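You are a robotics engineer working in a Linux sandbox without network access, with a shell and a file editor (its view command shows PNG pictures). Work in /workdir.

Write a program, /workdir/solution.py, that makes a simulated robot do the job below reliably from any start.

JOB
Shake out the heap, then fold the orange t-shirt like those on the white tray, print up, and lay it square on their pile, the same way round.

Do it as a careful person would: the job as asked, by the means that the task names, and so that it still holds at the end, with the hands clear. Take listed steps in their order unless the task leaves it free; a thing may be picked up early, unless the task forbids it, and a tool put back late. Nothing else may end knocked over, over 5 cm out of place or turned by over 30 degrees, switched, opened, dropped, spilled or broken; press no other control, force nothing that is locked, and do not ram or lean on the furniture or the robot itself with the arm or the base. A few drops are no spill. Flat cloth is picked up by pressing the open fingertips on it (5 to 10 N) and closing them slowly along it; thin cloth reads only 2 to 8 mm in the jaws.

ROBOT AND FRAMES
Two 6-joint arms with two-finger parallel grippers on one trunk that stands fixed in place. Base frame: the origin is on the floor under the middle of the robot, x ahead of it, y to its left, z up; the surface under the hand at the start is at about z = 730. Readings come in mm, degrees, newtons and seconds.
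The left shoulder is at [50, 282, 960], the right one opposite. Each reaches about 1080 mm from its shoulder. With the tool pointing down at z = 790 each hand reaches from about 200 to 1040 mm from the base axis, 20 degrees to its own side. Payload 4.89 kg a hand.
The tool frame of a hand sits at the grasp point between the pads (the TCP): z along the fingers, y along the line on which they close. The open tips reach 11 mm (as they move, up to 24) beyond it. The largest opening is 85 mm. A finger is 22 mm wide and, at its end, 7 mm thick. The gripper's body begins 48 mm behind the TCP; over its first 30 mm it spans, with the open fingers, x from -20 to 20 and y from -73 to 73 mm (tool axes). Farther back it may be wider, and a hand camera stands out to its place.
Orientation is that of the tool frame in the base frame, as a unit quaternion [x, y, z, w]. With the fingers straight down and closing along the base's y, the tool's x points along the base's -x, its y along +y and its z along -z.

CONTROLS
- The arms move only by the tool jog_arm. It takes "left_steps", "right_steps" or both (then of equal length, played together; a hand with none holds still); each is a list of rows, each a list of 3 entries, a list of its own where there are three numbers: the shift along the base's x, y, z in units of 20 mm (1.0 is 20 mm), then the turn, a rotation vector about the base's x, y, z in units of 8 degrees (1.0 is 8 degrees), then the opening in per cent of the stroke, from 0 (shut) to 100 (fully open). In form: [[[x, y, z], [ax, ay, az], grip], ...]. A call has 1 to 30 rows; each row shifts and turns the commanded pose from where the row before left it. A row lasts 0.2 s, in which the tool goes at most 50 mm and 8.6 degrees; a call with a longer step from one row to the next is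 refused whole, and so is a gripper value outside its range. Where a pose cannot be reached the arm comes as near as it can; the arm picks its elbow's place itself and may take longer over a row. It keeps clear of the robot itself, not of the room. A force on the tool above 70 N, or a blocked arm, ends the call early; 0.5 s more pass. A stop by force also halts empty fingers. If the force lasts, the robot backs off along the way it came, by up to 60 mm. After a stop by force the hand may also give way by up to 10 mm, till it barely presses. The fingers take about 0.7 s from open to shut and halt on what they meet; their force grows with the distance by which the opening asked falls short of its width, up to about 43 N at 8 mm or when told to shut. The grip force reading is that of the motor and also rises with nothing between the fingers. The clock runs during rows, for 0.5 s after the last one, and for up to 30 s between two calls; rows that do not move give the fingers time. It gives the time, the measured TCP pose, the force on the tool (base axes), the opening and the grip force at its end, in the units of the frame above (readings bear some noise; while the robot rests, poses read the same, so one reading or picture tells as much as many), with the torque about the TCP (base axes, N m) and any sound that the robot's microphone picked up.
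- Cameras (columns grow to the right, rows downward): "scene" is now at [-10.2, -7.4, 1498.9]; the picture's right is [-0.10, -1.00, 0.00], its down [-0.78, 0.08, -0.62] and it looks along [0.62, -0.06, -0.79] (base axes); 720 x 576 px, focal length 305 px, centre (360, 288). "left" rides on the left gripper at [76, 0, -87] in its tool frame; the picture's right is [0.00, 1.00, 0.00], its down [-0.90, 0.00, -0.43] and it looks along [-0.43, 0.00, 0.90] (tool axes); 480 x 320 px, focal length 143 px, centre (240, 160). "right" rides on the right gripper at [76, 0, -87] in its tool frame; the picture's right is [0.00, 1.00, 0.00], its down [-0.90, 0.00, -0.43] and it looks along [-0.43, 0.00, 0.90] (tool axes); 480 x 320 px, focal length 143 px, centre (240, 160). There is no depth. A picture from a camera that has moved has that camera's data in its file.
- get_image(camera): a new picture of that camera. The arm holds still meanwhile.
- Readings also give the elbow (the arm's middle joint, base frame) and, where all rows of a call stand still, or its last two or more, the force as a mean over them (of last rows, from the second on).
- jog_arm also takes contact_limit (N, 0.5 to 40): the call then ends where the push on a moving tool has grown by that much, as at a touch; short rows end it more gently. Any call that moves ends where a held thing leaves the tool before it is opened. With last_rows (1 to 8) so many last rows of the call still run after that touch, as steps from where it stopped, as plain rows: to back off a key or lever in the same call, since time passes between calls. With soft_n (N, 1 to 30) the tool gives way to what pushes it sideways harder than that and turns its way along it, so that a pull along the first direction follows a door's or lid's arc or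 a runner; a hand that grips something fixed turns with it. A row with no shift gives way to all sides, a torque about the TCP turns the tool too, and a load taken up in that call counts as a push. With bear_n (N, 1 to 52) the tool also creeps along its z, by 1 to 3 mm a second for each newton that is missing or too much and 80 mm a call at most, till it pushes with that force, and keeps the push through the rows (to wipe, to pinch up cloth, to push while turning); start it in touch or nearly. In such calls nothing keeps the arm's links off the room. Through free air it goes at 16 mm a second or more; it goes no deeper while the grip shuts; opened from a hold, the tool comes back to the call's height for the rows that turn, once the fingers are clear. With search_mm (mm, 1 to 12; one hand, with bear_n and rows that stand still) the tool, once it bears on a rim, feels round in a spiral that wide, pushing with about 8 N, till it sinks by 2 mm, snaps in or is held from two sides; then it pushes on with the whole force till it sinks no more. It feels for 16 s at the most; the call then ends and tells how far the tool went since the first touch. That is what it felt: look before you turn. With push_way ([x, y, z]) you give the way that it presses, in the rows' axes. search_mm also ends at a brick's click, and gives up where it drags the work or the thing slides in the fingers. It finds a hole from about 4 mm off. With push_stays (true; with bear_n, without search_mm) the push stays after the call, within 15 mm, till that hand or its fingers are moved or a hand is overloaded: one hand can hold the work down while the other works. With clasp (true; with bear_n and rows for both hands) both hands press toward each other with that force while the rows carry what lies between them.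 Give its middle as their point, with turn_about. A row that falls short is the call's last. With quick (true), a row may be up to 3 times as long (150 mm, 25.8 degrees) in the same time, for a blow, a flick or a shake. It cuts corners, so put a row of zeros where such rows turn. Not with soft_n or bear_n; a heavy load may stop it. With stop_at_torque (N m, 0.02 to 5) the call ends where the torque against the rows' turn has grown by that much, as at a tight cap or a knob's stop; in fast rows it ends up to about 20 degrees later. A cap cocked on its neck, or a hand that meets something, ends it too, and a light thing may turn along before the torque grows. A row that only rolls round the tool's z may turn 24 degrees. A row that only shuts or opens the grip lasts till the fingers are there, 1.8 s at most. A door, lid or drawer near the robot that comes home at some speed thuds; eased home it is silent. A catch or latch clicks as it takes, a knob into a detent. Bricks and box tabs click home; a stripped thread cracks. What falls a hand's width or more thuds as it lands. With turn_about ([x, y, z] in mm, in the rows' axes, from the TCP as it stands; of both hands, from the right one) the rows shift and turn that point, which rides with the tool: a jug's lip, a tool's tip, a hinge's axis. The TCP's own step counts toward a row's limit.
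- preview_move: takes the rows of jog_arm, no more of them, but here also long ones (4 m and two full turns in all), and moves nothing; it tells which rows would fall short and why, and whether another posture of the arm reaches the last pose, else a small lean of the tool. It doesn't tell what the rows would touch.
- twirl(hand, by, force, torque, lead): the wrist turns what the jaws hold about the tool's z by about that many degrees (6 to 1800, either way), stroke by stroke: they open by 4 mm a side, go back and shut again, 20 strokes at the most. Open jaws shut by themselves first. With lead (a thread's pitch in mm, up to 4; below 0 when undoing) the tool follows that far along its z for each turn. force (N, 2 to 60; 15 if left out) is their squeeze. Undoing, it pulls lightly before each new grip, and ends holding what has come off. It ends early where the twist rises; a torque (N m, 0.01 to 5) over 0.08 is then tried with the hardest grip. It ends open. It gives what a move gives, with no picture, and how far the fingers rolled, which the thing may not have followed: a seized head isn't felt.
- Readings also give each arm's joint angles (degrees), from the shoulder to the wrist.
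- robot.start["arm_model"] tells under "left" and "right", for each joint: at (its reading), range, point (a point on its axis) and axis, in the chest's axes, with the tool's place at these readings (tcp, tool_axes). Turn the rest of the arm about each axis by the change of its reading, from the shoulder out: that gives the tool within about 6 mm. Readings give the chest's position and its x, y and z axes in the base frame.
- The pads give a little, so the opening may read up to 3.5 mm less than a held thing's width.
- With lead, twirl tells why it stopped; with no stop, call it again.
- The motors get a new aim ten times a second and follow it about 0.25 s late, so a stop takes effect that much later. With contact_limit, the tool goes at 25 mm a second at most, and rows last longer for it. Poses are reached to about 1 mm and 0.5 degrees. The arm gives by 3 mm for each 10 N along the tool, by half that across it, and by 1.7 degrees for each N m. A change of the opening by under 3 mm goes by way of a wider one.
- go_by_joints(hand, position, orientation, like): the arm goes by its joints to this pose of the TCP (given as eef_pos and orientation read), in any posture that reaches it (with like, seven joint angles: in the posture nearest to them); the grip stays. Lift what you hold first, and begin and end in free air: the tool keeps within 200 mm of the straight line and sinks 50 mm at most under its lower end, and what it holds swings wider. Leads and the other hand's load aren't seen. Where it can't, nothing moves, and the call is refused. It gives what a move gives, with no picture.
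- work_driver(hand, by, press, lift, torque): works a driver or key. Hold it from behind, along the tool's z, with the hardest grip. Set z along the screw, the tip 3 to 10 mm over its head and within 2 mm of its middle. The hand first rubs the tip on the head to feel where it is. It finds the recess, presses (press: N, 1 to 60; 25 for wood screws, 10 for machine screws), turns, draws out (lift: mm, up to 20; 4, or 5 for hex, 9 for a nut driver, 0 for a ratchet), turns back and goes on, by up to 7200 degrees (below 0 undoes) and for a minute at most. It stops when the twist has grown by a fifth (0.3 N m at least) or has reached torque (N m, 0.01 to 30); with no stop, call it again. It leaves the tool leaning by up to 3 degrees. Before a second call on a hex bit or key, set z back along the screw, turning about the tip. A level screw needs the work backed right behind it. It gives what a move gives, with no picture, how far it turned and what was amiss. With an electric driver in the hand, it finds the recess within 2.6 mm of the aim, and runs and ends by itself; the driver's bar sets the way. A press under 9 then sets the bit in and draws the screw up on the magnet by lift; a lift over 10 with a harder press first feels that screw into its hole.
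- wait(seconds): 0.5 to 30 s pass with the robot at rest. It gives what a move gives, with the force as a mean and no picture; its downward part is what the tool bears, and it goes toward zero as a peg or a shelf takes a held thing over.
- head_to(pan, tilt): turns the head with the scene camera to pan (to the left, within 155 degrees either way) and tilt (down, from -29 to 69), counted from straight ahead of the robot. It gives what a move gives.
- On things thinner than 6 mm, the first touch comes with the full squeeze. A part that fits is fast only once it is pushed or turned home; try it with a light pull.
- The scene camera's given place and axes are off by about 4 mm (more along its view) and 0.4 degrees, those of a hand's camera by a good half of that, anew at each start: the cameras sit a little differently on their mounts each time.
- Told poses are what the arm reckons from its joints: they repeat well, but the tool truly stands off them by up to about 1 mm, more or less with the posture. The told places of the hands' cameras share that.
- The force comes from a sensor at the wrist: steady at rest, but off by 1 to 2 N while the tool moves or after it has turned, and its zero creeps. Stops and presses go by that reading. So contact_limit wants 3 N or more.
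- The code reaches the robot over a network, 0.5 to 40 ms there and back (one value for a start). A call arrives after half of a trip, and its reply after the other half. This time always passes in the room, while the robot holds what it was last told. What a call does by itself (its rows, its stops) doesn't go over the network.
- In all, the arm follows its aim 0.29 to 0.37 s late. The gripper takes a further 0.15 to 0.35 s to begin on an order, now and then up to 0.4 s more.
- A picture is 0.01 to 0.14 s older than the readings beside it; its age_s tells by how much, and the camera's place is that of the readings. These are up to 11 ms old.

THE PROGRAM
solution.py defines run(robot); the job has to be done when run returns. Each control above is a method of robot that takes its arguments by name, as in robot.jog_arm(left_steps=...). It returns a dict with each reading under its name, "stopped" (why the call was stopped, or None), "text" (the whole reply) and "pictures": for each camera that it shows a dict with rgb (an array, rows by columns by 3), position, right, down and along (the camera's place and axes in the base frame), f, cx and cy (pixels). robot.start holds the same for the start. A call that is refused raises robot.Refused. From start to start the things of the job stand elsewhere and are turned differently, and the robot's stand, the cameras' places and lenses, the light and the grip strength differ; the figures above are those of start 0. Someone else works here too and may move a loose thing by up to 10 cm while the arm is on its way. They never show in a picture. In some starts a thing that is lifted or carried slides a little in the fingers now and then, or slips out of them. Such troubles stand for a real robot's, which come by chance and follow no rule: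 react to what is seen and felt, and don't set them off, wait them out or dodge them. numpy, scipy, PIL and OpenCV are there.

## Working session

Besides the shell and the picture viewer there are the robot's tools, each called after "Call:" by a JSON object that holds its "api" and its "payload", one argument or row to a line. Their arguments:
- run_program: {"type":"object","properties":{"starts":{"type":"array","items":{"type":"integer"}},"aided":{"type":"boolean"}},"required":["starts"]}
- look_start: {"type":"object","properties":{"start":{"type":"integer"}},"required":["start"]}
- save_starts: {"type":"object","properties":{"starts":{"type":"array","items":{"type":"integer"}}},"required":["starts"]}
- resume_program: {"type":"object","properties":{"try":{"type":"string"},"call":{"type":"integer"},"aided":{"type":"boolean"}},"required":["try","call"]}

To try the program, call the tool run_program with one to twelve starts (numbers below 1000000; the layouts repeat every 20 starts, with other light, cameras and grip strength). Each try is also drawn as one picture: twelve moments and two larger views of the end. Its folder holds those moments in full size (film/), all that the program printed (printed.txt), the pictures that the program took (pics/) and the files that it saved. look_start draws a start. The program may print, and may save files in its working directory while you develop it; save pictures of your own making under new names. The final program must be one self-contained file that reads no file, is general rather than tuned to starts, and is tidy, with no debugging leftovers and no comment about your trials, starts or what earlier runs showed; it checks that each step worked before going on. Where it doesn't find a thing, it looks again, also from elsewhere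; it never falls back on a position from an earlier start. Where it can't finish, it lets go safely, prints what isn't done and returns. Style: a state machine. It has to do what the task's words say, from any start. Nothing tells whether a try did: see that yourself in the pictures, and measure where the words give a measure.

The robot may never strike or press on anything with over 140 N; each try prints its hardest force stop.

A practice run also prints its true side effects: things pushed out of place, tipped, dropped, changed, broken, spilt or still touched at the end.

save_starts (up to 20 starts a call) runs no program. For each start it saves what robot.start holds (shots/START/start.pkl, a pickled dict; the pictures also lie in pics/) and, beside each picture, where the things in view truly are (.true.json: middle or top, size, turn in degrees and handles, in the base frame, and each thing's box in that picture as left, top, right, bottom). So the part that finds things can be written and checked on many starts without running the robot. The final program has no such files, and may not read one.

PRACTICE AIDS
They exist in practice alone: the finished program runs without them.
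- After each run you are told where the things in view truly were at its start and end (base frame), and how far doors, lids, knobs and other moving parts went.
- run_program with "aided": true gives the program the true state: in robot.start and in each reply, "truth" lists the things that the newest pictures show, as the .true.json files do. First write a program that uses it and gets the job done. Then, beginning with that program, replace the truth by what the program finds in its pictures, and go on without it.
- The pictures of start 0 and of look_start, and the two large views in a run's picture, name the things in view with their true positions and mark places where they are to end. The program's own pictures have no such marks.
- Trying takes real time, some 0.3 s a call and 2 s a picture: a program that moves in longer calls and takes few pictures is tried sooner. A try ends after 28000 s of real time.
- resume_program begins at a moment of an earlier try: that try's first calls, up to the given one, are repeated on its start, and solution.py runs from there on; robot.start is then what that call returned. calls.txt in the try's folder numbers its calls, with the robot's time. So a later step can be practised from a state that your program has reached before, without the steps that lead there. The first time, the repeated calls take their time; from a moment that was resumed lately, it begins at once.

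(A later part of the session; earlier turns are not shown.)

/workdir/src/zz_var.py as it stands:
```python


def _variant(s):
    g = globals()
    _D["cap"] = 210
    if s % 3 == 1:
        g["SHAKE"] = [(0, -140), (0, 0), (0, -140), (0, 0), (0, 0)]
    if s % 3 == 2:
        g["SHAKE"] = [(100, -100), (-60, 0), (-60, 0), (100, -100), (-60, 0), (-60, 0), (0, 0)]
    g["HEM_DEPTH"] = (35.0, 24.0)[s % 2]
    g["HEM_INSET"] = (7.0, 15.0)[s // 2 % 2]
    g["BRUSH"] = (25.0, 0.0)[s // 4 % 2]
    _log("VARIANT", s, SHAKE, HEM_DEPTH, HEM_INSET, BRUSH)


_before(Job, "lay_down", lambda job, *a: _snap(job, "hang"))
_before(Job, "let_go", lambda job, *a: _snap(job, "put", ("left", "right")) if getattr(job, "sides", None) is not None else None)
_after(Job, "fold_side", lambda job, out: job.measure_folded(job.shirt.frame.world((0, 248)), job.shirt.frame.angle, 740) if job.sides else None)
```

View /workdir/v/a.png

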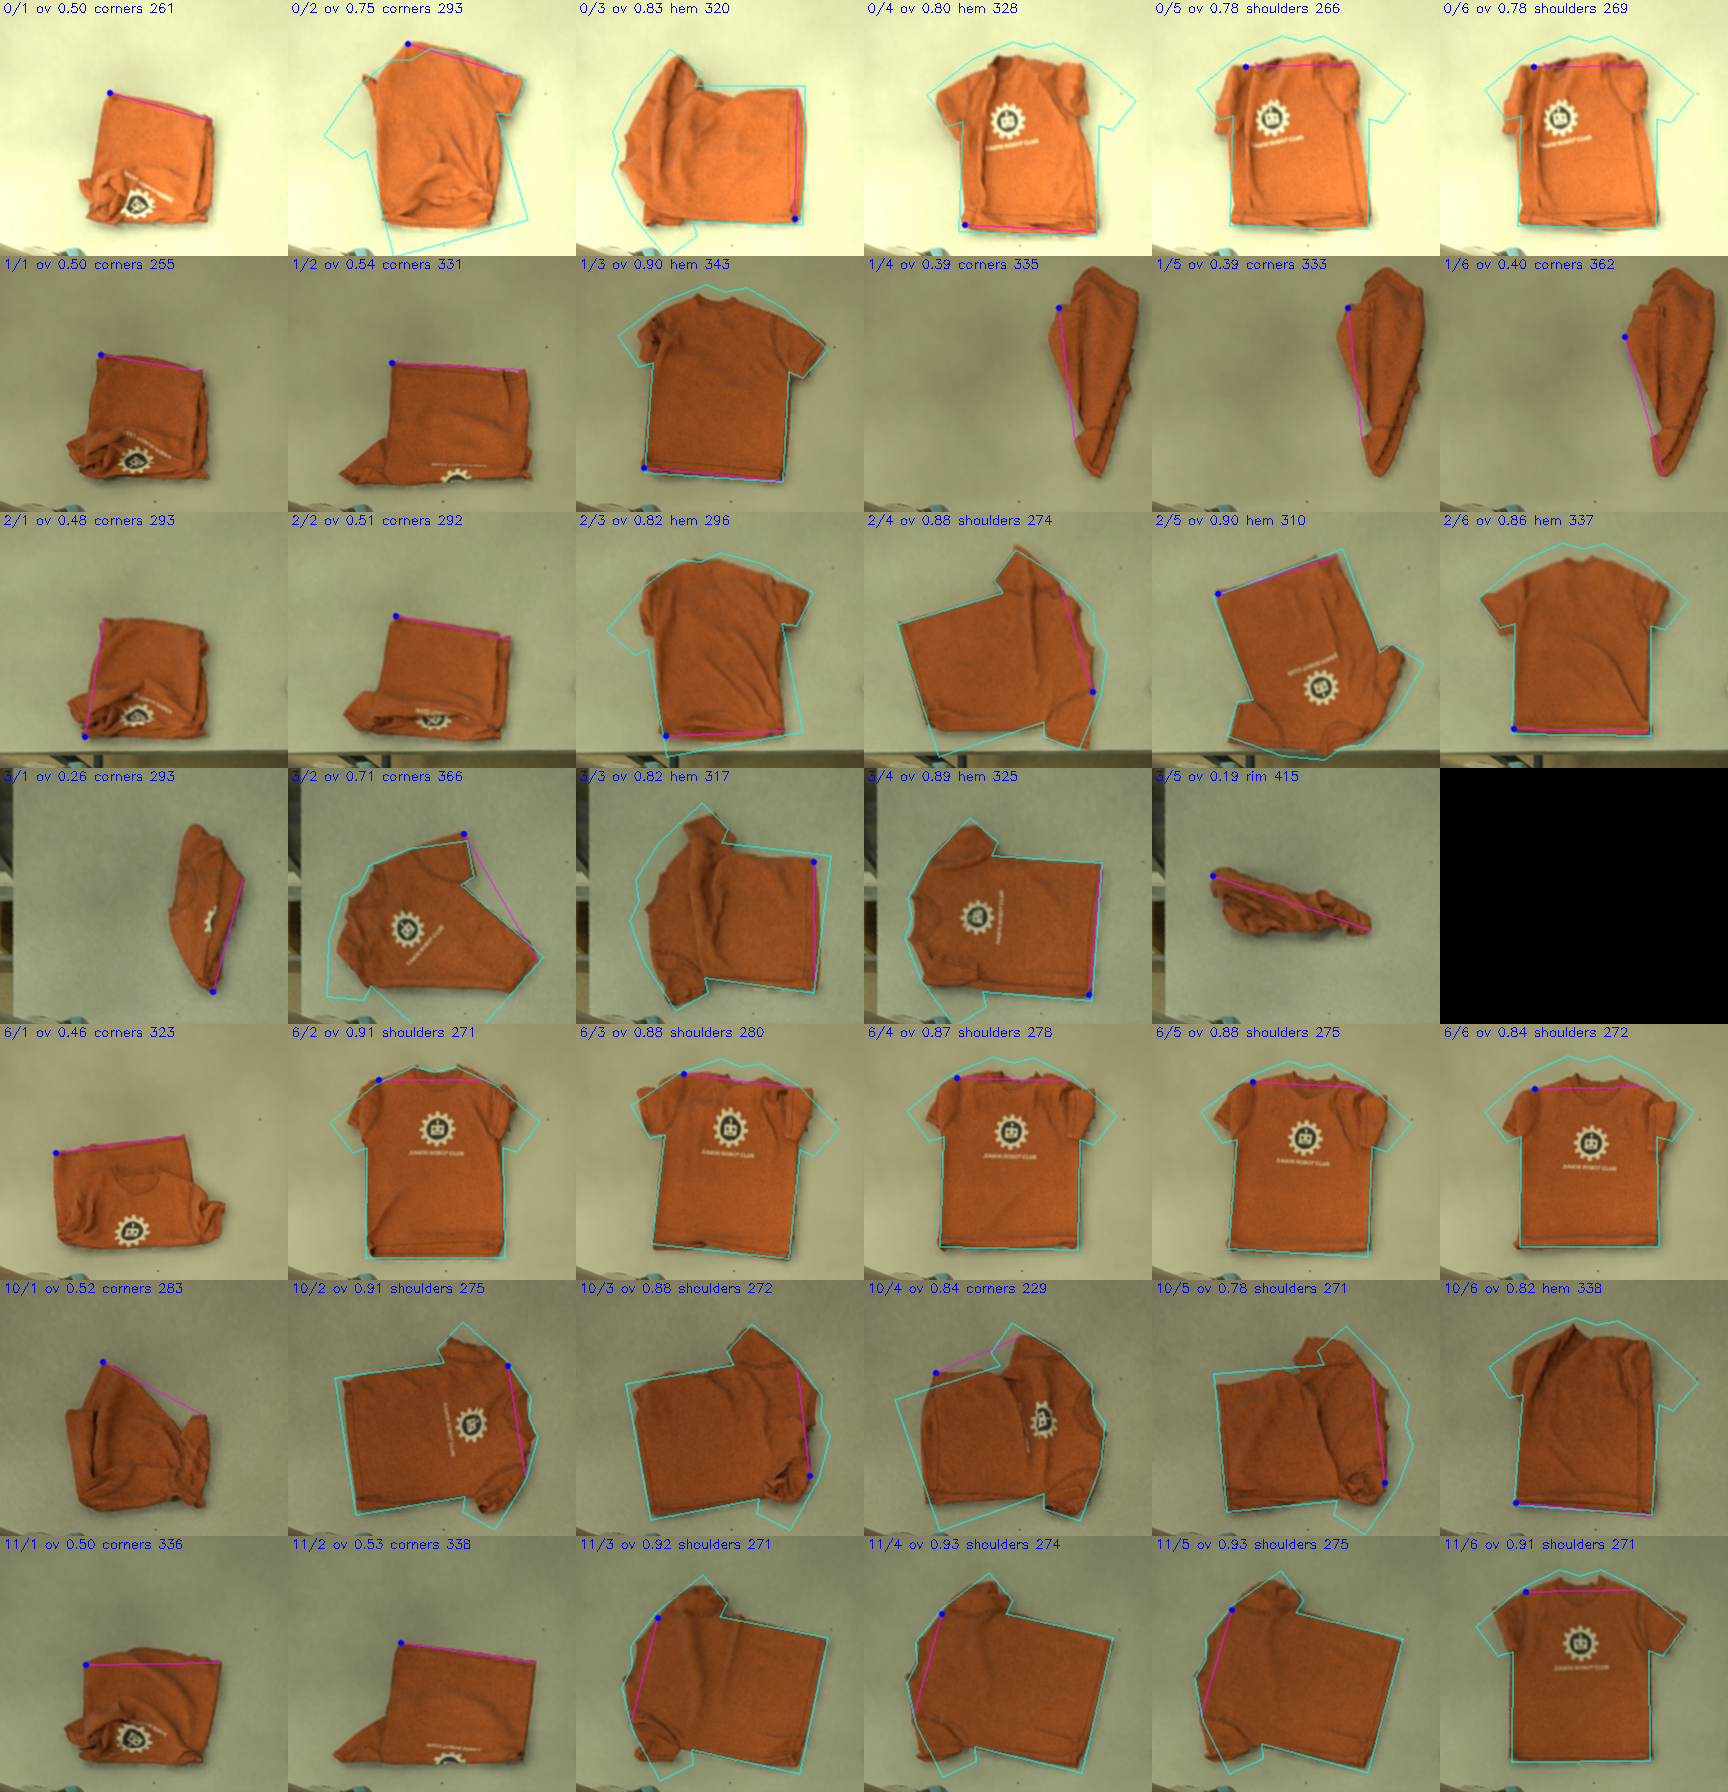

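```bash
cd /workdir; ls; wc -l src/*; cat build.sh; cat src/a_head.py src/b_vision.py
```

```text
__pycache__
base.py
build.sh
exp.py
ids.py
kin.py
mock.py
mock0.py
mont.py
mz.py
ortho.py
pics
pv.py
runs
shots
solution.py
src
start0
t1.py
t2.py
t3.py
t4.py
v
   49 src/a_head.py
  189 src/b_vision.py
   45 src/c_things.py
  167 src/d_arms.py
  116 src/e_plan.py
  256 src/f_job.py
  146 src/z_dbg.py
   18 src/zz_var.py
  986 total
#!/bin/sh
cd /workdir
if [ "$1" = final ]; then cat src/[a-f]_*.py > solution.py; else cat src/[a-f]_*.py src/z_dbg.py src/zz_var.py > solution.py; fi
python3 -m py_compile solution.py && wc -l solution.py
"""Shake out a heaped t-shirt, fold it like those on the pile and lay it on top of them.

Lengths are in mm and angles in degrees, in the robot's base frame.  On the shirt, u runs across
from the centre line and v runs from the top of the collar toward the hem.
"""
import itertools
import math

import cv2
import numpy as np
from scipy.ndimage import gaussian_filter1d
from scipy.spatial import cKDTree
from scipy.spatial.transform import Rotation

HANDS = ("left", "right")
TABLE_Z = 730.0


def unit(angle):
    return np.array([math.cos(math.radians(angle)), math.sin(math.radians(angle))])


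def heading(vector):
    return math.degrees(math.atan2(vector[1], vector[0]))


def wrap(angle, middle=0.0):
    return (angle - middle + 180.0) % 360.0 - 180.0 + middle


def length(vector):
    return np.linalg.norm(vector, axis=-1)


class Frame:
    """A place and direction on the table: v runs along `angle`, u a quarter turn left of it."""

    def __init__(self, origin, angle):
        self.origin, self.angle = np.asarray(origin, float), angle
        self.across, self.along = unit(angle + 90), unit(angle)
        self.axes = np.stack([self.across, self.along])

    def world(self, uv):
        return self.origin + np.asarray(uv, float) @ self.axes

    def local(self, xy):
        return (np.asarray(xy, float) - self.origin) @ self.axes.T


# ---------------------------------------------------------------------------------- pictures

CELL = 2.0
MAP_ORIGIN = np.array([100.0, -800.0])
MAP_XY = MAP_ORIGIN + CELL * np.stack(np.indices((550, 800)), -1)


def to_cell(xy):
    """Map coordinates (column, row) of points on the table."""
    return ((np.asarray(xy, float) - MAP_ORIGIN) / CELL)[..., ::-1]


def map_value(layer, xy):
    column, row = np.moveaxis(np.round(to_cell(xy)).astype(int), -1, 0)
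    return layer[np.clip(row, 0, layer.shape[0] - 1), np.clip(column, 0, layer.shape[1] - 1)]


def map_polygon(points):
    layer = np.zeros(MAP_XY.shape[:2], np.uint8)
    cv2.fillPoly(layer, [np.round(to_cell(points) * 8).astype(np.int32)], 1, shift=3)
    return layer > 0


def grown(mask, by):
    """The mask widened by so many mm, or narrowed if that is negative."""
    size = 2 * round(abs(by) / CELL) + 1
    disc = cv2.getStructuringElement(cv2.MORPH_ELLIPSE, (size, size))
    return (cv2.dilate if by > 0 else cv2.erode)(mask.astype(np.uint8), disc) > 0


def project(picture, points):
    """Pixels (column, row) of points in the base frame."""
    ray = np.asarray(points, float) - picture["position"]
    depth = np.maximum(ray @ picture["along"], 1.0)
    column = picture["cx"] + picture["f"] * (ray @ picture["right"]) / depth
    row = picture["cy"] + picture["f"] * (ray @ picture["down"]) / depth
    return np.stack([column, row], -1) - 0.5


def resample(polygon, step=4.0):
    """Evenly spaced points round a closed polygon, anticlockwise, with their outward normals."""
    if cv2.contourArea(polygon.astype(np.float32), True) < 0:
        polygon = polygon[::-1]
    ring = np.vstack([polygon, polygon[:1]])
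    run = np.r_[0, np.cumsum(length(np.diff(ring, axis=0)))]
    at = np.linspace(0, run[-1], max(12, round(run[-1] / step)), endpoint=False)
    points = np.stack([np.interp(at, run, ring[:, k]) for k in (0, 1)], 1)
    tangent = np.roll(points, -2, 0) - np.roll(points, 2, 0)
    tangent /= np.maximum(length(tangent), 1e-6)[:, None]
    return points, tangent[:, ::-1] * [1, -1]


class Patch:
    """A connected piece of orange cloth on a map, with the print that shows on it."""

    def __init__(self, contour, orange):
        self.mask = cv2.drawContours(np.zeros(orange.shape, np.uint8), [contour], 0, 1, -1) > 0
        outline = MAP_ORIGIN + CELL * contour[:, 0, ::-1].astype(float)
        self.outline, self.normals = resample(gaussian_filter1d(outline, 1.5, axis=0, mode="wrap"))
        self.outline += self.normals * CELL / 2
        self.area = self.mask.sum() * CELL ** 2
        self.centre = MAP_XY[self.mask].mean(0)
        self.logo = None
        count, _, stats, centres = cv2.connectedComponentsWithStats((self.mask & ~orange).astype(np.uint8))
        if count > 1:
            biggest = 1 + np.argmax(stats[1:, cv2.CC_STAT_AREA])
            if stats[biggest, cv2.CC_STAT_AREA] * CELL ** 2 > 1800:
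                self.logo = MAP_ORIGIN + CELL * centres[biggest, ::-1]


class View:
    """A picture laid out as a map on a level plane, or on any other plane given by its points."""

    def __init__(self, picture, z=TABLE_Z + 4, points=None):
        if points is None:
            points = np.dstack([MAP_XY, np.full(MAP_XY.shape[:2], z)])
        pixels = project(picture, points).astype(np.float32)
        rgb = cv2.GaussianBlur(picture["rgb"].astype(np.float32), (0, 0), 0.5)
        clear = picture.get("clear", np.ones(rgb.shape[:2], np.uint8))
        self.rgb = cv2.remap(rgb, pixels, None, cv2.INTER_LINEAR)
        self.seen = cv2.remap(clear, pixels, None, cv2.INTER_NEAREST) > 0
        red, green = self.rgb[..., 0], self.rgb[..., 1]
        self.orange = self.seen & (red - green > 0.17 * (red + green) + 3)

    def patches(self, within, least_area=6000):
        """The pieces of orange cloth inside a region, largest first."""
        orange = self.orange & within
        closed = grown(grown(orange, 2), -2).astype(np.uint8)
        contours, _ = cv2.findContours(closed, cv2.RETR_EXTERNAL, cv2.CHAIN_APPROX_NONE)
        found = [Patch(c, orange) for c in contours if cv2.contourArea(c) * CELL ** 2 > least_area]
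        return sorted(found, key=lambda patch: -patch.area)

    def shift_of(self, patch, near, radius=90.0, search=30.0):
        """How far this view shows the patch moved near a point, and the share that then differs."""
        column, row = np.round(to_cell(near)).astype(int)
        r, s = round(radius / CELL), round(search / CELL)

        def window(layer, half):
            return cv2.getRectSubPix(layer.astype(np.float32), (2 * half + 1,) * 2, (float(column), float(row)))

        weight = window(self.seen & (length(MAP_XY - near) < radius), r)
        now, before = window(self.orange, r), window(patch.mask, r + s)
        differ = cv2.matchTemplate(before, weight * (1 - 2 * now), cv2.TM_CCORR) + (weight * now).sum()
        differ /= max(weight.sum(), 1.0)
        shifts = (s - np.stack(np.indices(differ.shape), -1)) * CELL
        best = np.unravel_index(np.argmin(differ + 3e-4 * length(shifts)), differ.shape)
        return shifts[best], float(differ[best])


# --------------------------------------------------------------------------- the shirt's shape

HALF_SHAPE = {"neck": (52, 0), "shoulder": (150, 46), "sleeve": (262, 140), "cuff": (206, 214),
              "armpit": (170, 203), "hem": (173, 478)}
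SHIRT_HALF_WIDTH, SHIRT_LENGTH = HALF_SHAPE["hem"]
HALF_OUTLINE = np.array(list(HALF_SHAPE.values()), float)
SHAPE = np.vstack([HALF_OUTLINE, HALF_OUTLINE[::-1] * [-1, 1], [[0, 14]]])
SHAPE_POINTS, SHAPE_NORMALS = resample(SHAPE, 8.0)


class ShirtFit:
    """The flat shirt's outline, laid where it best follows the outline of a patch."""

    def __init__(self, patch, guess=None):
        self.patch, self.tree = patch, cKDTree(patch.outline)
        frames = [self.settle(frame) for frame in ([guess] if guess else self.proposals())]
        self.frame = max(frames, key=self.merit)
        self.followed = self.pairs(self.frame, 13.0)[0]
        flat = map_polygon(self.frame.world(SHAPE))
        self.overlap = (flat & patch.mask).sum() / (flat | patch.mask).sum()

    def proposals(self, count=10):
        """The places on which most pairs of like-facing outline points agree."""
        points, normals = self.patch.outline[::2], self.patch.normals[::2]
        peaks = []
        for angle in range(0, 360, 4):
            axes = Frame((0, 0), angle).axes
            i, j = np.nonzero(normals @ (SHAPE_NORMALS @ axes).T > 0.96)
            middle = np.array([0, SHIRT_LENGTH / 2])
            bins = (points[i] - (SHAPE_POINTS[j] - middle) @ axes - self.patch.centre) / 6 + 60
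            bins = bins[((bins >= 0) & (bins < 120)).all(1)].astype(int)
            votes = np.bincount(bins[:, 0] * 120 + bins[:, 1], minlength=120 * 120).reshape(120, 120)
            votes = cv2.GaussianBlur(votes.astype(np.float32), (0, 0), 1.2)
            peak = np.array(np.unravel_index(votes.argmax(), votes.shape))
            peaks.append((votes.max(), Frame(self.patch.centre + (peak - 59.5) * 6 - middle @ axes, angle)))
        tops = [peak for k, peak in enumerate(peaks) if peak[0] >= max(peaks[k - 1][0], peaks[(k + 1) % len(peaks)][0])]
        return [frame for _, frame in sorted(tops, key=lambda peak: -peak[0])[:count]]

    def pairs(self, frame, within):
        gap, nearest = self.tree.query(frame.world(SHAPE_POINTS))
        alike = ((SHAPE_NORMALS @ frame.axes) * self.patch.normals[nearest]).sum(1) > 0.7
        return (gap < within) & alike, nearest

    def settle(self, frame):
        for within in (25, 20, 15, 12, 10, 10):
            good, nearest = self.pairs(frame, within)
            if good.sum() < 8:
                break
            points, normals = frame.world(SHAPE_POINTS[good]), self.patch.normals[nearest[good]]
            pivot = points.mean(0)
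            arm = (points - pivot) / 200
            rows = np.c_[normals, arm[:, 0] * normals[:, 1] - arm[:, 1] * normals[:, 0]]
            gaps = ((self.patch.outline[nearest[good]] - points) * normals).sum(1)
            step = np.linalg.solve(rows.T @ rows + 0.3 * np.eye(3), rows.T @ gaps)
            turned = Frame(pivot + step[:2], frame.angle + math.degrees(step[2] / 200))
            frame = Frame(turned.world(Frame(pivot, frame.angle).local(frame.origin)), turned.angle)
        return frame

    def merit(self, frame):
        outside = self.patch.mask & ~map_polygon(frame.world(SHAPE))
        return self.pairs(frame, 10.0)[0].sum() * 8.0 - outside.sum() * CELL ** 2 / 80

    def outermost(self, near, way, narrow=0.004):
        """The outline's point that lies farthest out in a direction, about a place; all in (u, v)."""
        points = self.frame.local(self.patch.outline)
        aside, out = Frame(near, heading(way)).local(points).T
        return points[np.argmax(out - narrow * aside ** 2)]


def tips_of(patch, span=9):
    """The pointed places of a patch's outline: position, inward direction and angle."""
    points = patch.outline
    ahead, behind = np.roll(points, -span, 0) - points, np.roll(points, span, 0) - points
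    cross = ahead[:, 0] * behind[:, 1] - ahead[:, 1] * behind[:, 0]
    angle = np.degrees(np.arctan2(cross, (ahead * behind).sum(1))) % 360
    sharpest = np.min([np.roll(angle, k) for k in range(-span, span + 1)], 0)
    inward = (ahead + behind) / np.maximum(length(ahead + behind), 1e-6)[:, None]
    return [(points[k], inward[k], angle[k]) for k in np.nonzero((angle == sharpest) & (angle < 145))[0]]
```

```bash
cd /workdir; cat src/c_things.py src/d_arms.py src/e_plan.py
```

```text
# ------------------------------------------------------------------- folded things and the table

class Box:
    """The rectangle that a folded patch forms; its frame sits in the middle, v as near `angle` as may be."""

    def __init__(self, patch, angle):
        self.patch = patch
        facing = np.degrees(np.arctan2(patch.normals[:, 1], patch.normals[:, 0]))
        turns = angle + np.arange(-45.0, 45.0, 0.5)
        off = wrap(4 * (facing - turns[:, None])) / 4
        frame = Frame(patch.centre, turns[np.exp(-(off / 7) ** 2).sum(1).argmax()])
        points, normals = frame.local(patch.outline), patch.normals @ frame.axes.T

        def edge(axis, sign, rank):
            facing_it = sign * normals[:, axis] > 0.7
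            return sign * np.percentile(sign * points[facing_it, axis], rank)

        low, high = np.array([edge(0, -1, 50), edge(1, -1, 80)]), np.array([edge(0, 1, 50), edge(1, 1, 50)])
        self.frame, self.size = Frame(frame.world((low + high) / 2), frame.angle), high - low
        self.stick_out = float(np.maximum(points - high, low - points).max())
        self.corners = self.frame.world(self.size / 2 * [[-1, -1], [1, -1], [1, 1], [-1, 1]])
        inside = map_polygon(self.corners)
        self.fill = (inside & patch.mask).sum() / (inside | patch.mask).sum()


def printed_box(patch):
    """The box of a shirt folded print up, v running from its collar to the fold; the print is nearer the fold."""
    if patch.logo is None:
        return None
    return Box(patch, heading(patch.logo - Box(patch, 0.0).frame.origin))


def bare_table(view, around):
    """The evenly coloured part of a map that surrounds a patch, with the patch itself."""
    shade = cv2.GaussianBlur(np.log(view.rgb + 10), (0, 0), 1.5)
    slope = np.hypot(*np.gradient(shade, axis=(0, 1))).max(-1) / CELL
    tint = shade[..., 1] - shade[..., 2]
    beside = grown(around.mask, 70) & ~grown(around.mask, 30)
    even = view.seen & (slope < 0.008) & (abs(tint - np.median(tint[beside])) < 0.1) & ~view.orange
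    _, labels = cv2.connectedComponents(grown(even, -8).astype(np.uint8))
    votes = np.bincount(labels[beside], minlength=2)
    table = grown(labels == 1 + votes[1:].argmax(), 12) | grown(around.mask, 30)
    return grown(grown(table, 30), -30)


# ------------------------------------------------------------------------------------ the arms
# A stance holds a row for each hand: where its fingertips are, its turn about the upright,
# how far the fingers lean toward +x and +y, and its opening in per cent.

XY, Z, YAW, LEAN, GRIP = slice(0, 2), 2, 3, slice(4, 6), 6
FINGERTIP = 23.0
STROKE = 85.0
CAMERA_OUT, CAMERA_BACK = 76.0, 110.0
SHOULDERS = np.array([[60.0, 420.0, 960.0], [60.0, -420.0, 960.0]])
FINGERS_DOWN = Rotation.from_quat([0, 1, 0, 0])


class Setback(Exception):
    """A step did not go as planned."""


def stance(points, z, grip, line=None, lean=(0.0, 0.0)):
    """Both hands over two points, cameras outward, closing across the line from the right hand to the left."""
    points = np.asarray(points, float)
    line = wrap(heading(points[0] - points[1]) if line is None else line, 90)
    both = np.zeros((2, 7))
    both[:, XY], both[:, Z], both[:, LEAN], both[:, GRIP] = points, z, lean, grip
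    both[:, YAW] = line - 180, line
    return both


def shifted(both, by=(0.0, 0.0), up=0.0, grip=None):
    both = both.copy()
    both[:, XY] += by
    both[:, Z] += up
    if grip is not None:
        both[:, GRIP] = grip
    return both


def ends(centre, line, span):
    """Points for the left and the right hand, so far apart on a line through the centre."""
    return np.asarray(centre, float) + np.outer([0.5, -0.5], unit(line)) * span


def tool_turns(poses):
    lean = np.c_[poses[:, LEAN][:, ::-1] * [1, -1], np.zeros(len(poses))]
    yaw = np.outer(poses[:, YAW], [0, 0, 1])
    return Rotation.from_rotvec(lean, degrees=True) * Rotation.from_rotvec(yaw, degrees=True) * FINGERS_DOWN


def overreach(poses, shoulder):
    """By how many mm the wrist would lie too far out (or, below 0, too near), and the way outward."""
    pointing = tool_turns(poses).apply([0, 0, 1])
    wrist = poses[:, :3] - 265 * pointing - shoulder
    outward = wrist[:, :2] / length(wrist[:, :2])[:, None]
    lean = np.arctan2((pointing[:, :2] * outward).sum(1), -pointing[:, 2])
    out = np.sqrt(np.maximum(length(wrist[:, :2]) ** 2 - 134 ** 2, 0))
    distance = np.hypot(out - 100 * np.cos(lean), wrist[:, 2] - 100 * np.sin(lean))
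    return distance - np.clip(distance, 153, 795), outward


def within_reach(poses, shoulder):
    """The poses, turned back where the wrist would meet its stop and leaning where the arm would not reach."""
    poses, side = poses.copy(), np.sign(shoulder[1])
    out = poses[:, XY] - shoulder[:2]
    swing = -np.degrees(side * np.arctan2(out[:, 1], out[:, 0]) + np.arcsin(np.minimum(134 / length(out), 1)))
    poses[:, YAW] = side * (np.clip(swing + side * poses[:, YAW], -166, 166) - swing)
    for _ in range(20):
        excess, outward = overreach(poses, shoulder)
        poses[:, LEAN] += outward * np.clip(excess / 5, -4, 4)[:, None]
    return poses


def between(first, last, count=60):
    """Stances from one to another; the line between the hands turns and stretches evenly."""
    share = np.linspace(0, 1, count)
    path = first + (last - first) * share[:, None, None]
    lines = [both[0, XY] - both[1, XY] for both in (first, last)]
    angle = np.radians(np.interp(share, [0, 1], [wrap(heading(line), 90) for line in lines]))
    half = np.c_[np.cos(angle), np.sin(angle)] * np.interp(share, [0, 1], length(lines))[:, None] / 2
    path[:, :, XY] = path[:, :, XY].mean(1, keepdims=True) + np.stack([half, -half], 1)
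    return path


class Arms:
    """Moves both hands through stances and takes pictures."""

    def __init__(self, robot):
        self.robot, self.reading = robot, robot.start
        self.grips = np.where(self.read("opening") > 15, self.read("opening") / STROKE * 100, 0).clip(0, 100)

    def read(self, name):
        return np.array([self.reading[f"{hand}_{name}"] for hand in HANDS], float)

    def now(self):
        turns = Rotation.from_quat(self.read("orientation"))
        pointing = turns.apply([0, 0, 1])
        both = np.zeros((2, 7))
        both[:, :3], both[:, GRIP] = self.read("eef_pos") + FINGERTIP * pointing, self.grips
        sideways = np.maximum(length(pointing[:, :2]), 1e-9)
        both[:, LEAN] = pointing[:, :2] * (np.degrees(np.arctan2(sideways, -pointing[:, 2])) / sideways)[:, None]
        joints = self.read("joint angles")
        yaw = (tool_turns(both).inv() * turns).as_rotvec(degrees=True)[:, 2]
        both[:, YAW] = wrap(-yaw, (joints[:, -1] - joints[:, 0]) * [1, -1])
        return both

    def holding(self):
        return (self.grips == 0) & (self.read("opening") > 1.0)

    def rows(self, stops, step, turn):
        """The rows of jog_arm for each hand that lead through the stops, and where the fingertips end."""
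        rows, here = ([], []), self.now()
        for stop in stops:
            path = between(here, stop)
            tracks = [within_reach(path[:, k], SHOULDERS[k]) for k in (0, 1)]
            if not rows[0]:
                tracks = [track + np.outer(np.linspace(1, 0, len(track)), here[k] - track[0])
                          for k, track in enumerate(tracks)]
            effort = np.max([np.maximum(length(shift) / step, length(spin) / turn)
                             for shift, spin in map(self.steps, tracks)], 0)
            done = np.r_[0, np.cumsum(effort + 1e-6)]
            marks = np.linspace(0, done[-1], math.ceil(done[-1]) + 1)
            for hand_rows, track, grip in zip(rows, tracks, stop[:, GRIP].round(1).tolist()):
                poses = np.stack([np.interp(marks, done, column) for column in track.T], 1)
                for shift, spin in zip(*self.steps(poses)):
                    hand_rows.append([(shift / 20).round(4).tolist(), (spin / 8).round(4).tolist(), grip])
            here = stop
        return rows

    @staticmethod
    def steps(poses):
        turns = tool_turns(poses)
        centres = poses[:, :3] - FINGERTIP * turns.apply([0, 0, 1])
        return np.diff(centres, axis=0), (turns[1:] * turns[:-1].inv()).as_rotvec(degrees=True)

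    def jog(self, left, right, **options):
        """Plays the rows; tells why they were stopped, or None."""
        for first in range(0, len(left), 30):
            part = left[first:first + 30], right[first:first + 30]
            try:
                self.reading = self.robot.jog_arm(left_steps=part[0], right_steps=part[1], **options)
            except self.robot.Refused as refusal:
                raise Setback(f"a move was refused: {refusal}") from refusal
            if self.reading["stopped"]:
                return self.reading["stopped"]
            self.grips = np.array([hand_rows[-1][2] for hand_rows in part])
        return None

    def move(self, *stops, step=48.0, **options):
        """Goes through the stances and checks that the last one was reached."""
        stopped = self.jog(*self.rows(stops, step, 25.0 if options.get("quick") else 8.3), **options)
        if stopped:
            raise Setback(f"a move was stopped: {stopped}")
        if not options and length(self.now()[:, :3] - stops[-1][:, :3]).max() > 15:
            raise Setback("an arm fell short")

    def can_reach(self, *stops):
        left, right = self.rows(stops, 200.0, 30.0)
        return "short" not in self.robot.preview_move(left_steps=left[:30], right_steps=right[:30])["text"]

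    def picture(self, camera):
        picture = dict(self.robot.get_image(camera=camera)["pictures"][camera])
        for name in ("position", "right", "down", "along"):
            picture[name] = np.asarray(picture[name], float)
        if camera in HANDS:
            row, column = np.indices(picture["rgb"].shape[:2])
            below, aside = row - picture["cy"], abs(column - picture["cx"])
            picture["clear"] = ((below < 16) | (below < 62) & (aside > 105)).astype(np.uint8)
        return picture


# ------------------------------------------------------------------------------------ planning

class Hold:
    """Two places on the cloth's edge, for the left and the right hand, each with its way into the cloth."""

    def __init__(self, kind, corners, inward, narrow=0.006):
        self.kind, self.narrow = kind, narrow
        self.corners, self.inward = np.array(corners, float), np.array(inward, float)
        self.span = length(self.corners[0] - self.corners[1])

    def swapped(self):
        return Hold(self.kind, self.corners[::-1], self.inward[::-1], self.narrow)

    def natural(self):
        """The same hold with the left hand on the left."""
        return self if self.corners[0, 1] > self.corners[1, 1] else self.swapped()

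    def in_reach(self):
        both = stance(self.corners + 25 * self.inward, TABLE_Z, 0)
        upright = all(abs(overreach(both[k:k + 1], SHOULDERS[k])[0][0]) < 12 for k in (0, 1))
        return upright and -25 < both[1, YAW] < 215


def hold_on(fit, kind, near, way, narrow):
    """A hold on both sides of the shirt, the wearer's right side in the left hand."""
    sides = (1, -1) if fit.patch.logo is None else (-1, 1)
    corners = [fit.outermost(np.multiply(near, (side, 1)), np.multiply(way, (side, 1)), narrow) for side in sides]
    inward = [-np.multiply(way, (side, 1)) @ fit.frame.axes / length(way) for side in sides]
    return Hold(kind, fit.frame.world(corners), inward, narrow)


def hem_hold(fit):
    return hold_on(fit, "hem", HALF_SHAPE["hem"], (1, 1), 0.006)


def shoulder_hold(fit):
    return hold_on(fit, "shoulders", (SHOULDER_U, 40), (0, -1), 0.06)


def sleeve_hold(fit):
    return hold_on(fit, "sleeves", HALF_SHAPE["sleeve"], (1, 0), 0.003)


def corner_holds(patch, released):
    """Pairs of pointed places, those first that are most likely neighbouring corners of the shirt."""
    cloth, options = MAP_XY[patch.mask][::7], []
    for first, second in itertools.combinations(tips_of(patch), 2):
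        hold = Hold("corners", [first[0], second[0]], [first[1], second[1]]).natural()
        line = Frame(hold.corners[0], heading(hold.corners[0] - hold.corners[1]))
        beyond = (line.local(cloth)[:, 0] > 0).mean()
        score = -abs(hold.span - 335) / 120 - 5 * min(beyond, 1 - beyond)
        score -= sum(max(tip[2] - 100, 0) / 50 for tip in (first, second))
        if released is not None:
            line = Frame(released[0], heading(released[0] - released[1]))
            depth = abs(line.local(hold.corners)[:, 0]) / max(abs(line.local(cloth)[:, 0]).max(), 100)
            score += 1.5 * depth.max() + depth.min()
        if hold.span > 200:
            options.append((score, hold))
    return [hold for _, hold in sorted(options, key=lambda option: -option[0])]


def rim_holds(patch):
    """Pairs of opposite places on the rim of a heap, the widest first."""
    holds = []
    for line in range(30, 151, 10):
        way = unit(line)
        out, aside = (patch.outline - patch.centre) @ way, (patch.outline - patch.centre) @ unit(line + 90)
        corners = [patch.outline[np.argmax(sign * out - 0.006 * aside ** 2)] for sign in (1, -1)]
        holds.append(Hold("rim", corners, [-way, way]))
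    return sorted(holds, key=lambda hold: -hold.span)


def holds_for(fit, released):
    """The holds that would help to spread the shirt, the most useful first."""
    holds = []
    if fit.overlap > 0.74:
        shoulders, hem = shoulder_hold(fit), hem_hold(fit)
        body = length(shoulders.corners - hem.corners)
        if (abs(body - 435) < 50).all():
            holds.append(shoulders)
        if abs(hem.span - 2 * SHIRT_HALF_WIDTH) < 55:
            holds += [hem.natural(), hem.natural().swapped()]
    if fit.patch.area > 45000:
        holds += corner_holds(fit.patch, released)
    return holds + rim_holds(fit.patch)


def corner_in(view, near, inward, narrow, radius=65.0):
    """The outermost cloth near an expected corner, or None if the view shows no corner there."""
    points = MAP_XY[grown(grown(view.orange, -2), 2) & (length(MAP_XY - near) < radius)]
    if len(points) < 60:
        return None
    aside, out = Frame(near, heading(-inward)).local(points).T
    corner = points[np.argsort(narrow * aside ** 2 - out)[:4]].mean(0) - inward * CELL
    return corner if length(corner - near) < radius - 10 else None


def best_place(free, shape, wanted):
    """The point near the wanted one about which a shape lies well within the free table."""
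    room = cv2.distanceTransform(free.astype(np.uint8), cv2.DIST_L2, 5) * CELL
    room -= cv2.distanceTransform((~free).astype(np.uint8), cv2.DIST_L2, 5) * CELL
    places = wanted + np.mgrid[-160:161:10, -160:161:10].reshape(2, -1).T
    margin = np.minimum(map_value(room, places[:, None] + shape).min(1), 40)
    return places[np.argmax(margin - 0.15 * length(places - wanted))]


def meeting_point(cameras, points):
    """Where the sight lines from the cameras through the points come nearest to each other."""
    ways = np.asarray(points) - cameras
    across = [np.eye(3) - np.outer(way, way) / (way @ way) for way in ways]
    return np.linalg.solve(sum(across), sum(a @ camera for a, camera in zip(across, cameras)))


SHOULDER_U = 140.0
```

```bash
cd /workdir; cat src/f_job.py
```

```text
# ------------------------------------------------------------------------------------- the job

PARKED = stance([[520, 430], [520, -330]], 1110, 100)
WHOLE_MAP = np.ones(MAP_XY.shape[:2], bool)
HOVER_Z, SHAKE_Z = 850.0, 1275.0
LAY_ANGLE = -70.0
PRESS = 7.0
SHAKE = [(110, 0), (110, 0), (-110, 0), (-110, 0), (110, 0), (110, 0), (0, 0), (0, 0)]
HEM_DEPTH, FOLD_LEAN, HEM_INSET, OVERFOLD = 35.0, 40.0, 7.0, 30.0
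BRUSH = 25.0
MOST_SPREADS = 14


class Job:
    """The state machine: each state is a method that returns the next state."""

    def __init__(self, robot):
        self.arms = Arms(robot)
        self.pile = self.pile_z = self.pile_zone = self.table = self.layout = None
        self.shirt = self.released = None
        self.spreads = 0

    # ---- looking

    def look_over(self, hand, point, z, height, yaw):
        """A picture from straight above a point, with the other hand parked."""
        both, k = PARKED.copy(), HANDS.index(hand)
        both[k, XY] = point + (CAMERA_OUT - 0.06 * height) * unit(yaw)
        both[k, Z], both[k, YAW] = z + height - CAMERA_BACK, yaw
        self.arms.move(both)
        return self.arms.picture(hand)

    def measure_pile(self, near):
        """Finds the pile's height by its print, seen from two places, then its outline at that height."""
        guess = self.pile_z or TABLE_Z + 60
        pictures = [self.look_over("right", near + (0, aside), guess, 330, 0) for aside in (-150, 0)]
        around = length(MAP_XY - near) < 260

        def printed(picture, z):
            patches = [patch for patch in View(picture, z).patches(around) if patch.logo is not None]
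            if not patches:
                raise Setback("the pile is not in sight")
            return min(patches, key=lambda patch: length(patch.centre - near))

        logos = [(*printed(picture, guess).logo, guess) for picture in pictures]
        self.pile_z = meeting_point(np.array([picture["position"] for picture in pictures]), logos)[2]
        self.pile = printed_box(printed(pictures[-1], self.pile_z - 6))

    def find_shirt(self):
        """Looks over the table with the hands out of the way."""
        self.arms.move(PARKED)
        view = View(self.arms.picture("scene"))
        patches = view.patches(grown(self.table, 20) & ~self.pile_zone)
        if not patches:
            raise Setback("the shirt is not in sight")
        return patches[0]

    # ---- handling cloth

    def find_corners(self, hold, z=HOVER_Z):
        """Hovers over the hold and finds its corners anew with the hands' cameras."""
        over = stance(hold.corners + 25 * hold.inward, z, 100)
        self.arms.move(shifted(over, up=110), over)
        corners = [corner_in(View(self.arms.picture(hand), TABLE_Z + 8), corner, inward)
                   for hand, corner, inward in zip(HANDS, hold.corners, hold.inward)]
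        if any(corner is None for corner in corners):
            raise Setback("the cloth is not where it was seen")
        return np.array(corners)

    def pinch(self, points, width, line=None, slide=(0.0, 0.0), above=22.0):
        """Presses the open fingertips on the cloth and closes them; sliding keeps one finger in place."""
        down = stance(points, TABLE_Z + above, width / STROKE * 100, line)
        self.arms.move(shifted(down, up=70), down)
        down = self.arms.now()
        closing = [shifted(down, np.multiply(slide, share), grip=down[:, GRIP] * (1 - share))
                   for share in (0.25, 0.5, 0.75, 1, 1, 1)]
        self.arms.move(*[down] * math.ceil(above / 3), *closing, bear_n=PRESS)
        self.arms.move(shifted(self.arms.now(), up=10))
        self.check_hold()

    def check_hold(self):
        if not self.arms.holding().all():
            raise Setback("the cloth is not in both hands")

    def let_go(self, way, width=40.0, brush=None):
        """Opens the fingers and draws them off the cloth's edge."""
        brush = BRUSH if brush is None else brush
        opened = shifted(self.arms.now(), grip=width / STROKE * 100)
        clear = shifted(opened, brush * way, 6)
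        self.arms.move(opened, clear, shifted(clear, 10 * way, 50), shifted(clear, 10 * way, 130))

    def lay_down(self, points, way, reach):
        """Lowers the hanging shirt while drawing it along the table, so that it lies out behind the hands."""
        end = stance(points, TABLE_Z + 10, 0)
        start = shifted(end, -reach * way, reach)
        over = shifted(start, up=max(SHAKE_Z - start[0, Z], 0))
        self.arms.move(over, over, over, start, end)
        self.let_go(way)
        self.released = points

    # ---- states

    def survey(self):
        """Finds the pile, the heap and the free table."""
        self.arms.move(PARKED)
        view = View(self.arms.picture("scene"))
        patches = view.patches(MAP_XY[..., 0] < 1000, 15000)
        piles = [patch for patch in patches if patch.logo is not None and printed_box(patch).fill > 0.85]
        if not piles or len(patches) < 2:
            raise Setback("the pile or the heap is not in sight")
        pile = max(piles, key=lambda patch: printed_box(patch).fill)
        heap = next(patch for patch in patches if patch is not pile)
        self.measure_pile(pile.centre * 0.92)
        self.pile_zone = grown(pile.mask, 14)
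        self.table = bare_table(view, heap)
        free = self.table & ~grown(map_polygon(self.pile.corners), 25)
        middle = np.array([0, SHIRT_LENGTH / 2])
        centre = best_place(free, Frame((0, 0), LAY_ANGLE).world(SHAPE_POINTS - middle), np.array([530, 190]))
        self.layout = Frame(Frame(centre, LAY_ANGLE).world(-middle), LAY_ANGLE)
        self.stage = best_place(free, np.array([[-190, -290], [-190, 290], [250, 0]]), np.array([520, 200]))
        return self.inspect

    def inspect(self):
        """Decides by the shirt's outline whether it can be folded or must be spread again."""
        patch = self.find_shirt()
        fit = self.shirt = ShirtFit(patch)
        in_place = abs(wrap(fit.frame.angle - LAY_ANGLE)) < 25
        if fit.overlap > 0.9 and fit.followed.mean() > 0.8 and patch.logo is None and in_place:
            self.sides = [1, -1]
            return self.fold_side
        if min(fit.share("hem", side) for side in (-1, 1)) > 0.6:
            self.hold = hem_hold(fit)
        else:
            self.hold = corner_hold(patch, self.released) if self.spreads else heap_hold(patch)
        return self.shake_out

    def shake_out(self):
        """Lifts the shirt by two corners, draws it taut, shakes it and lays it out."""
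        hold, arms = self.hold, self.arms
        self.spreads += 1
        heaped = self.shirt.patch.area < 45000
        points = self.find_corners(hold, HOVER_Z + 50 * heaped) + hold.inward * (28 if hold.by_hem else 24)
        line, span = heading(points[0] - points[1]), max(length(points[0] - points[1]), 150)
        self.pinch(ends(points.mean(0), line, span), 42, above=16 if hold.by_hem else 26)
        centre = self.stage - (20, 0)
        arms.move(shifted(arms.now(), up=180), stance(ends(centre, 90, span), SHAKE_Z, 0))
        arms.feel(stance(ends(centre, 90, 560), SHAKE_Z, 0), 4.0)
        span = length(np.subtract(*arms.now()[:, XY])) - 12
        taut = stance(ends(centre, 90, span), SHAKE_Z, 0)
        arms.move(*[shifted(taut, (ahead, 0), up) for ahead, up in SHAKE], step=145.0, quick=True)
        self.check_hold()
        if hold.by_hem:
            hem = self.layout.world((0, SHIRT_LENGTH - 20))
            self.lay_down(ends(hem, LAY_ANGLE + 90, span), self.layout.along, 500)
        else:
            self.lay_down(ends(self.stage - (180, 0), 90, span), unit(180), 440)
        return self.inspect

    def fold_side(self):
        """Turns one side with its sleeve over onto the back."""
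        side, frame, arms = self.sides.pop(0), self.shirt.frame, self.arms
        out, line = side * frame.across, frame.angle + 180
        names = ("sleeve", "hem")
        seen = frame.world([np.multiply(HALF_SHAPE[name], (side, 1)) for name in names])
        corners = self.find_corners(Hold(seen, [-out, -(out + frame.along) / math.sqrt(2)]))
        depth = np.array([42.0, HEM_DEPTH])
        width = depth + 2
        anchors = corners - np.outer(depth, out) - np.outer([0, 20], frame.along)
        self.pinch(anchors + np.outer(width / 2, out), width, line, -np.outer(width / 2, out), above=14)
        flap = np.array([HALF_SHAPE[name][0] for name in names]) - depth - self.pile.size[0] / 2 + (0, HEM_INSET)
        over = flap + (10, OVERFOLD)

        def at(inward, height, lean):
            return stance(anchors - np.outer(inward, out), TABLE_Z + height, 0, line, lean * out)

        arms.move(at(over, 0.9 * over + 8, FOLD_LEAN / 2), at(2 * over - 9, 22, FOLD_LEAN),
                  at(2 * flap - 9, 14, FOLD_LEAN), step=30.0)
        self.check_hold()
        self.let_go(-out, 22)
        return self.fold_side if self.sides else self.fold_half

    def measure_folded(self, near, angle, z):
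        picture = self.look_over("left", near, z, 370, wrap(angle - 90, -180) + 180)
        patches = View(picture, z).patches(grown(self.table, 20) & ~self.pile_zone)
        if not patches:
            raise Setback("the shirt is not in sight")
        return Box(patches[0], angle)

    def fold_half(self):
        """Carries the shoulders over to the hem, which brings the collar and the print to the top."""
        frame, arms = self.shirt.frame, self.arms
        strip = self.measure_folded(frame.world((0, SHIRT_LENGTH / 2)), frame.angle, TABLE_Z + 10)
        frame, (wide, long) = strip.frame, strip.size
        depth = 52.0
        anchors = frame.world([[side * (wide / 2 - 24), depth - long / 2] for side in (1, -1)])
        self.pinch(anchors - 21 * frame.along, 42, slide=21 * frame.along)
        flap = long / 2 - depth

        def at(onward, height, lean):
            return stance(anchors + onward * frame.along, TABLE_Z + height, 0, lean=-lean * frame.along)

        arms.move(at(flap, 0.95 * flap + 8, FOLD_LEAN / 2), at(2 * flap - 10, 50, FOLD_LEAN), at(2 * flap, 24, FOLD_LEAN), step=30.0)
        self.check_hold()
        self.let_go(frame.along, 26)
        self.packet = Frame(frame.world((0, long / 4)), frame.angle + 180)
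        return self.stack

    def stack(self):
        """Lifts the folded shirt by its collar end and lays it on the pile."""
        arms = self.arms
        self.measure_pile(self.pile.frame.origin)
        packet = self.measure_folded(self.packet.origin, self.packet.angle, TABLE_Z + 18)
        (wide, long), depth = packet.size, 56.0
        grips = np.array([[side * (wide / 2 - 26), depth - long / 2] for side in (-1, 1)])
        way = packet.frame.along
        self.pinch(packet.frame.world(grips) - 28 * way, 56, slide=28 * way, above=36)
        hang = long - depth
        raised = stance(packet.frame.world(grips) + hang * way, TABLE_Z + hang + 10, 0)
        end = stance(self.pile.frame.world(grips), self.pile_z + 8, 0)
        start = shifted(end, (hang - 10) * self.pile.frame.along, hang)
        over = shifted(start, up=50)
        arms.move(raised, shifted(raised, up=over[0, Z] - raised[0, Z]), over, over, over, step=35.0)
        self.check_hold()
        arms.move(start, end, step=25.0)
        self.let_go(-self.pile.frame.along, 56, brush=0)
        return self.finish

    def recover(self):
        """Lays down what the hands still hold and draws them clear."""
        arms = self.arms
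        now = arms.now()
        if arms.holding().any() and now[:, Z].max() > TABLE_Z + 80:
            span = length(np.subtract(*now[:, XY]))
            arms.move(stance(ends(self.stage, 90, span), SHAKE_Z, 0))
            self.lay_down(ends(self.stage - (180, 0), 90, span), unit(180), 440)
        else:
            opened = shifted(now, grip=60)
            arms.move(opened, shifted(opened, up=max(HOVER_Z + 60 - now[:, Z].min(), 0)))
        return self.inspect if self.layout else self.survey

    def finish(self):
        self.arms.move(PARKED)
        return None


def run(robot):
    job = Job(robot)
    state, setbacks = job.survey, 0
    while state and setbacks < 8 and job.spreads <= MOST_SPREADS:
        try:
            state = state()
        except Setback as setback:
            print(f"{state.__name__}: {setback}")
            state, setbacks = job.recover, setbacks + 1
```

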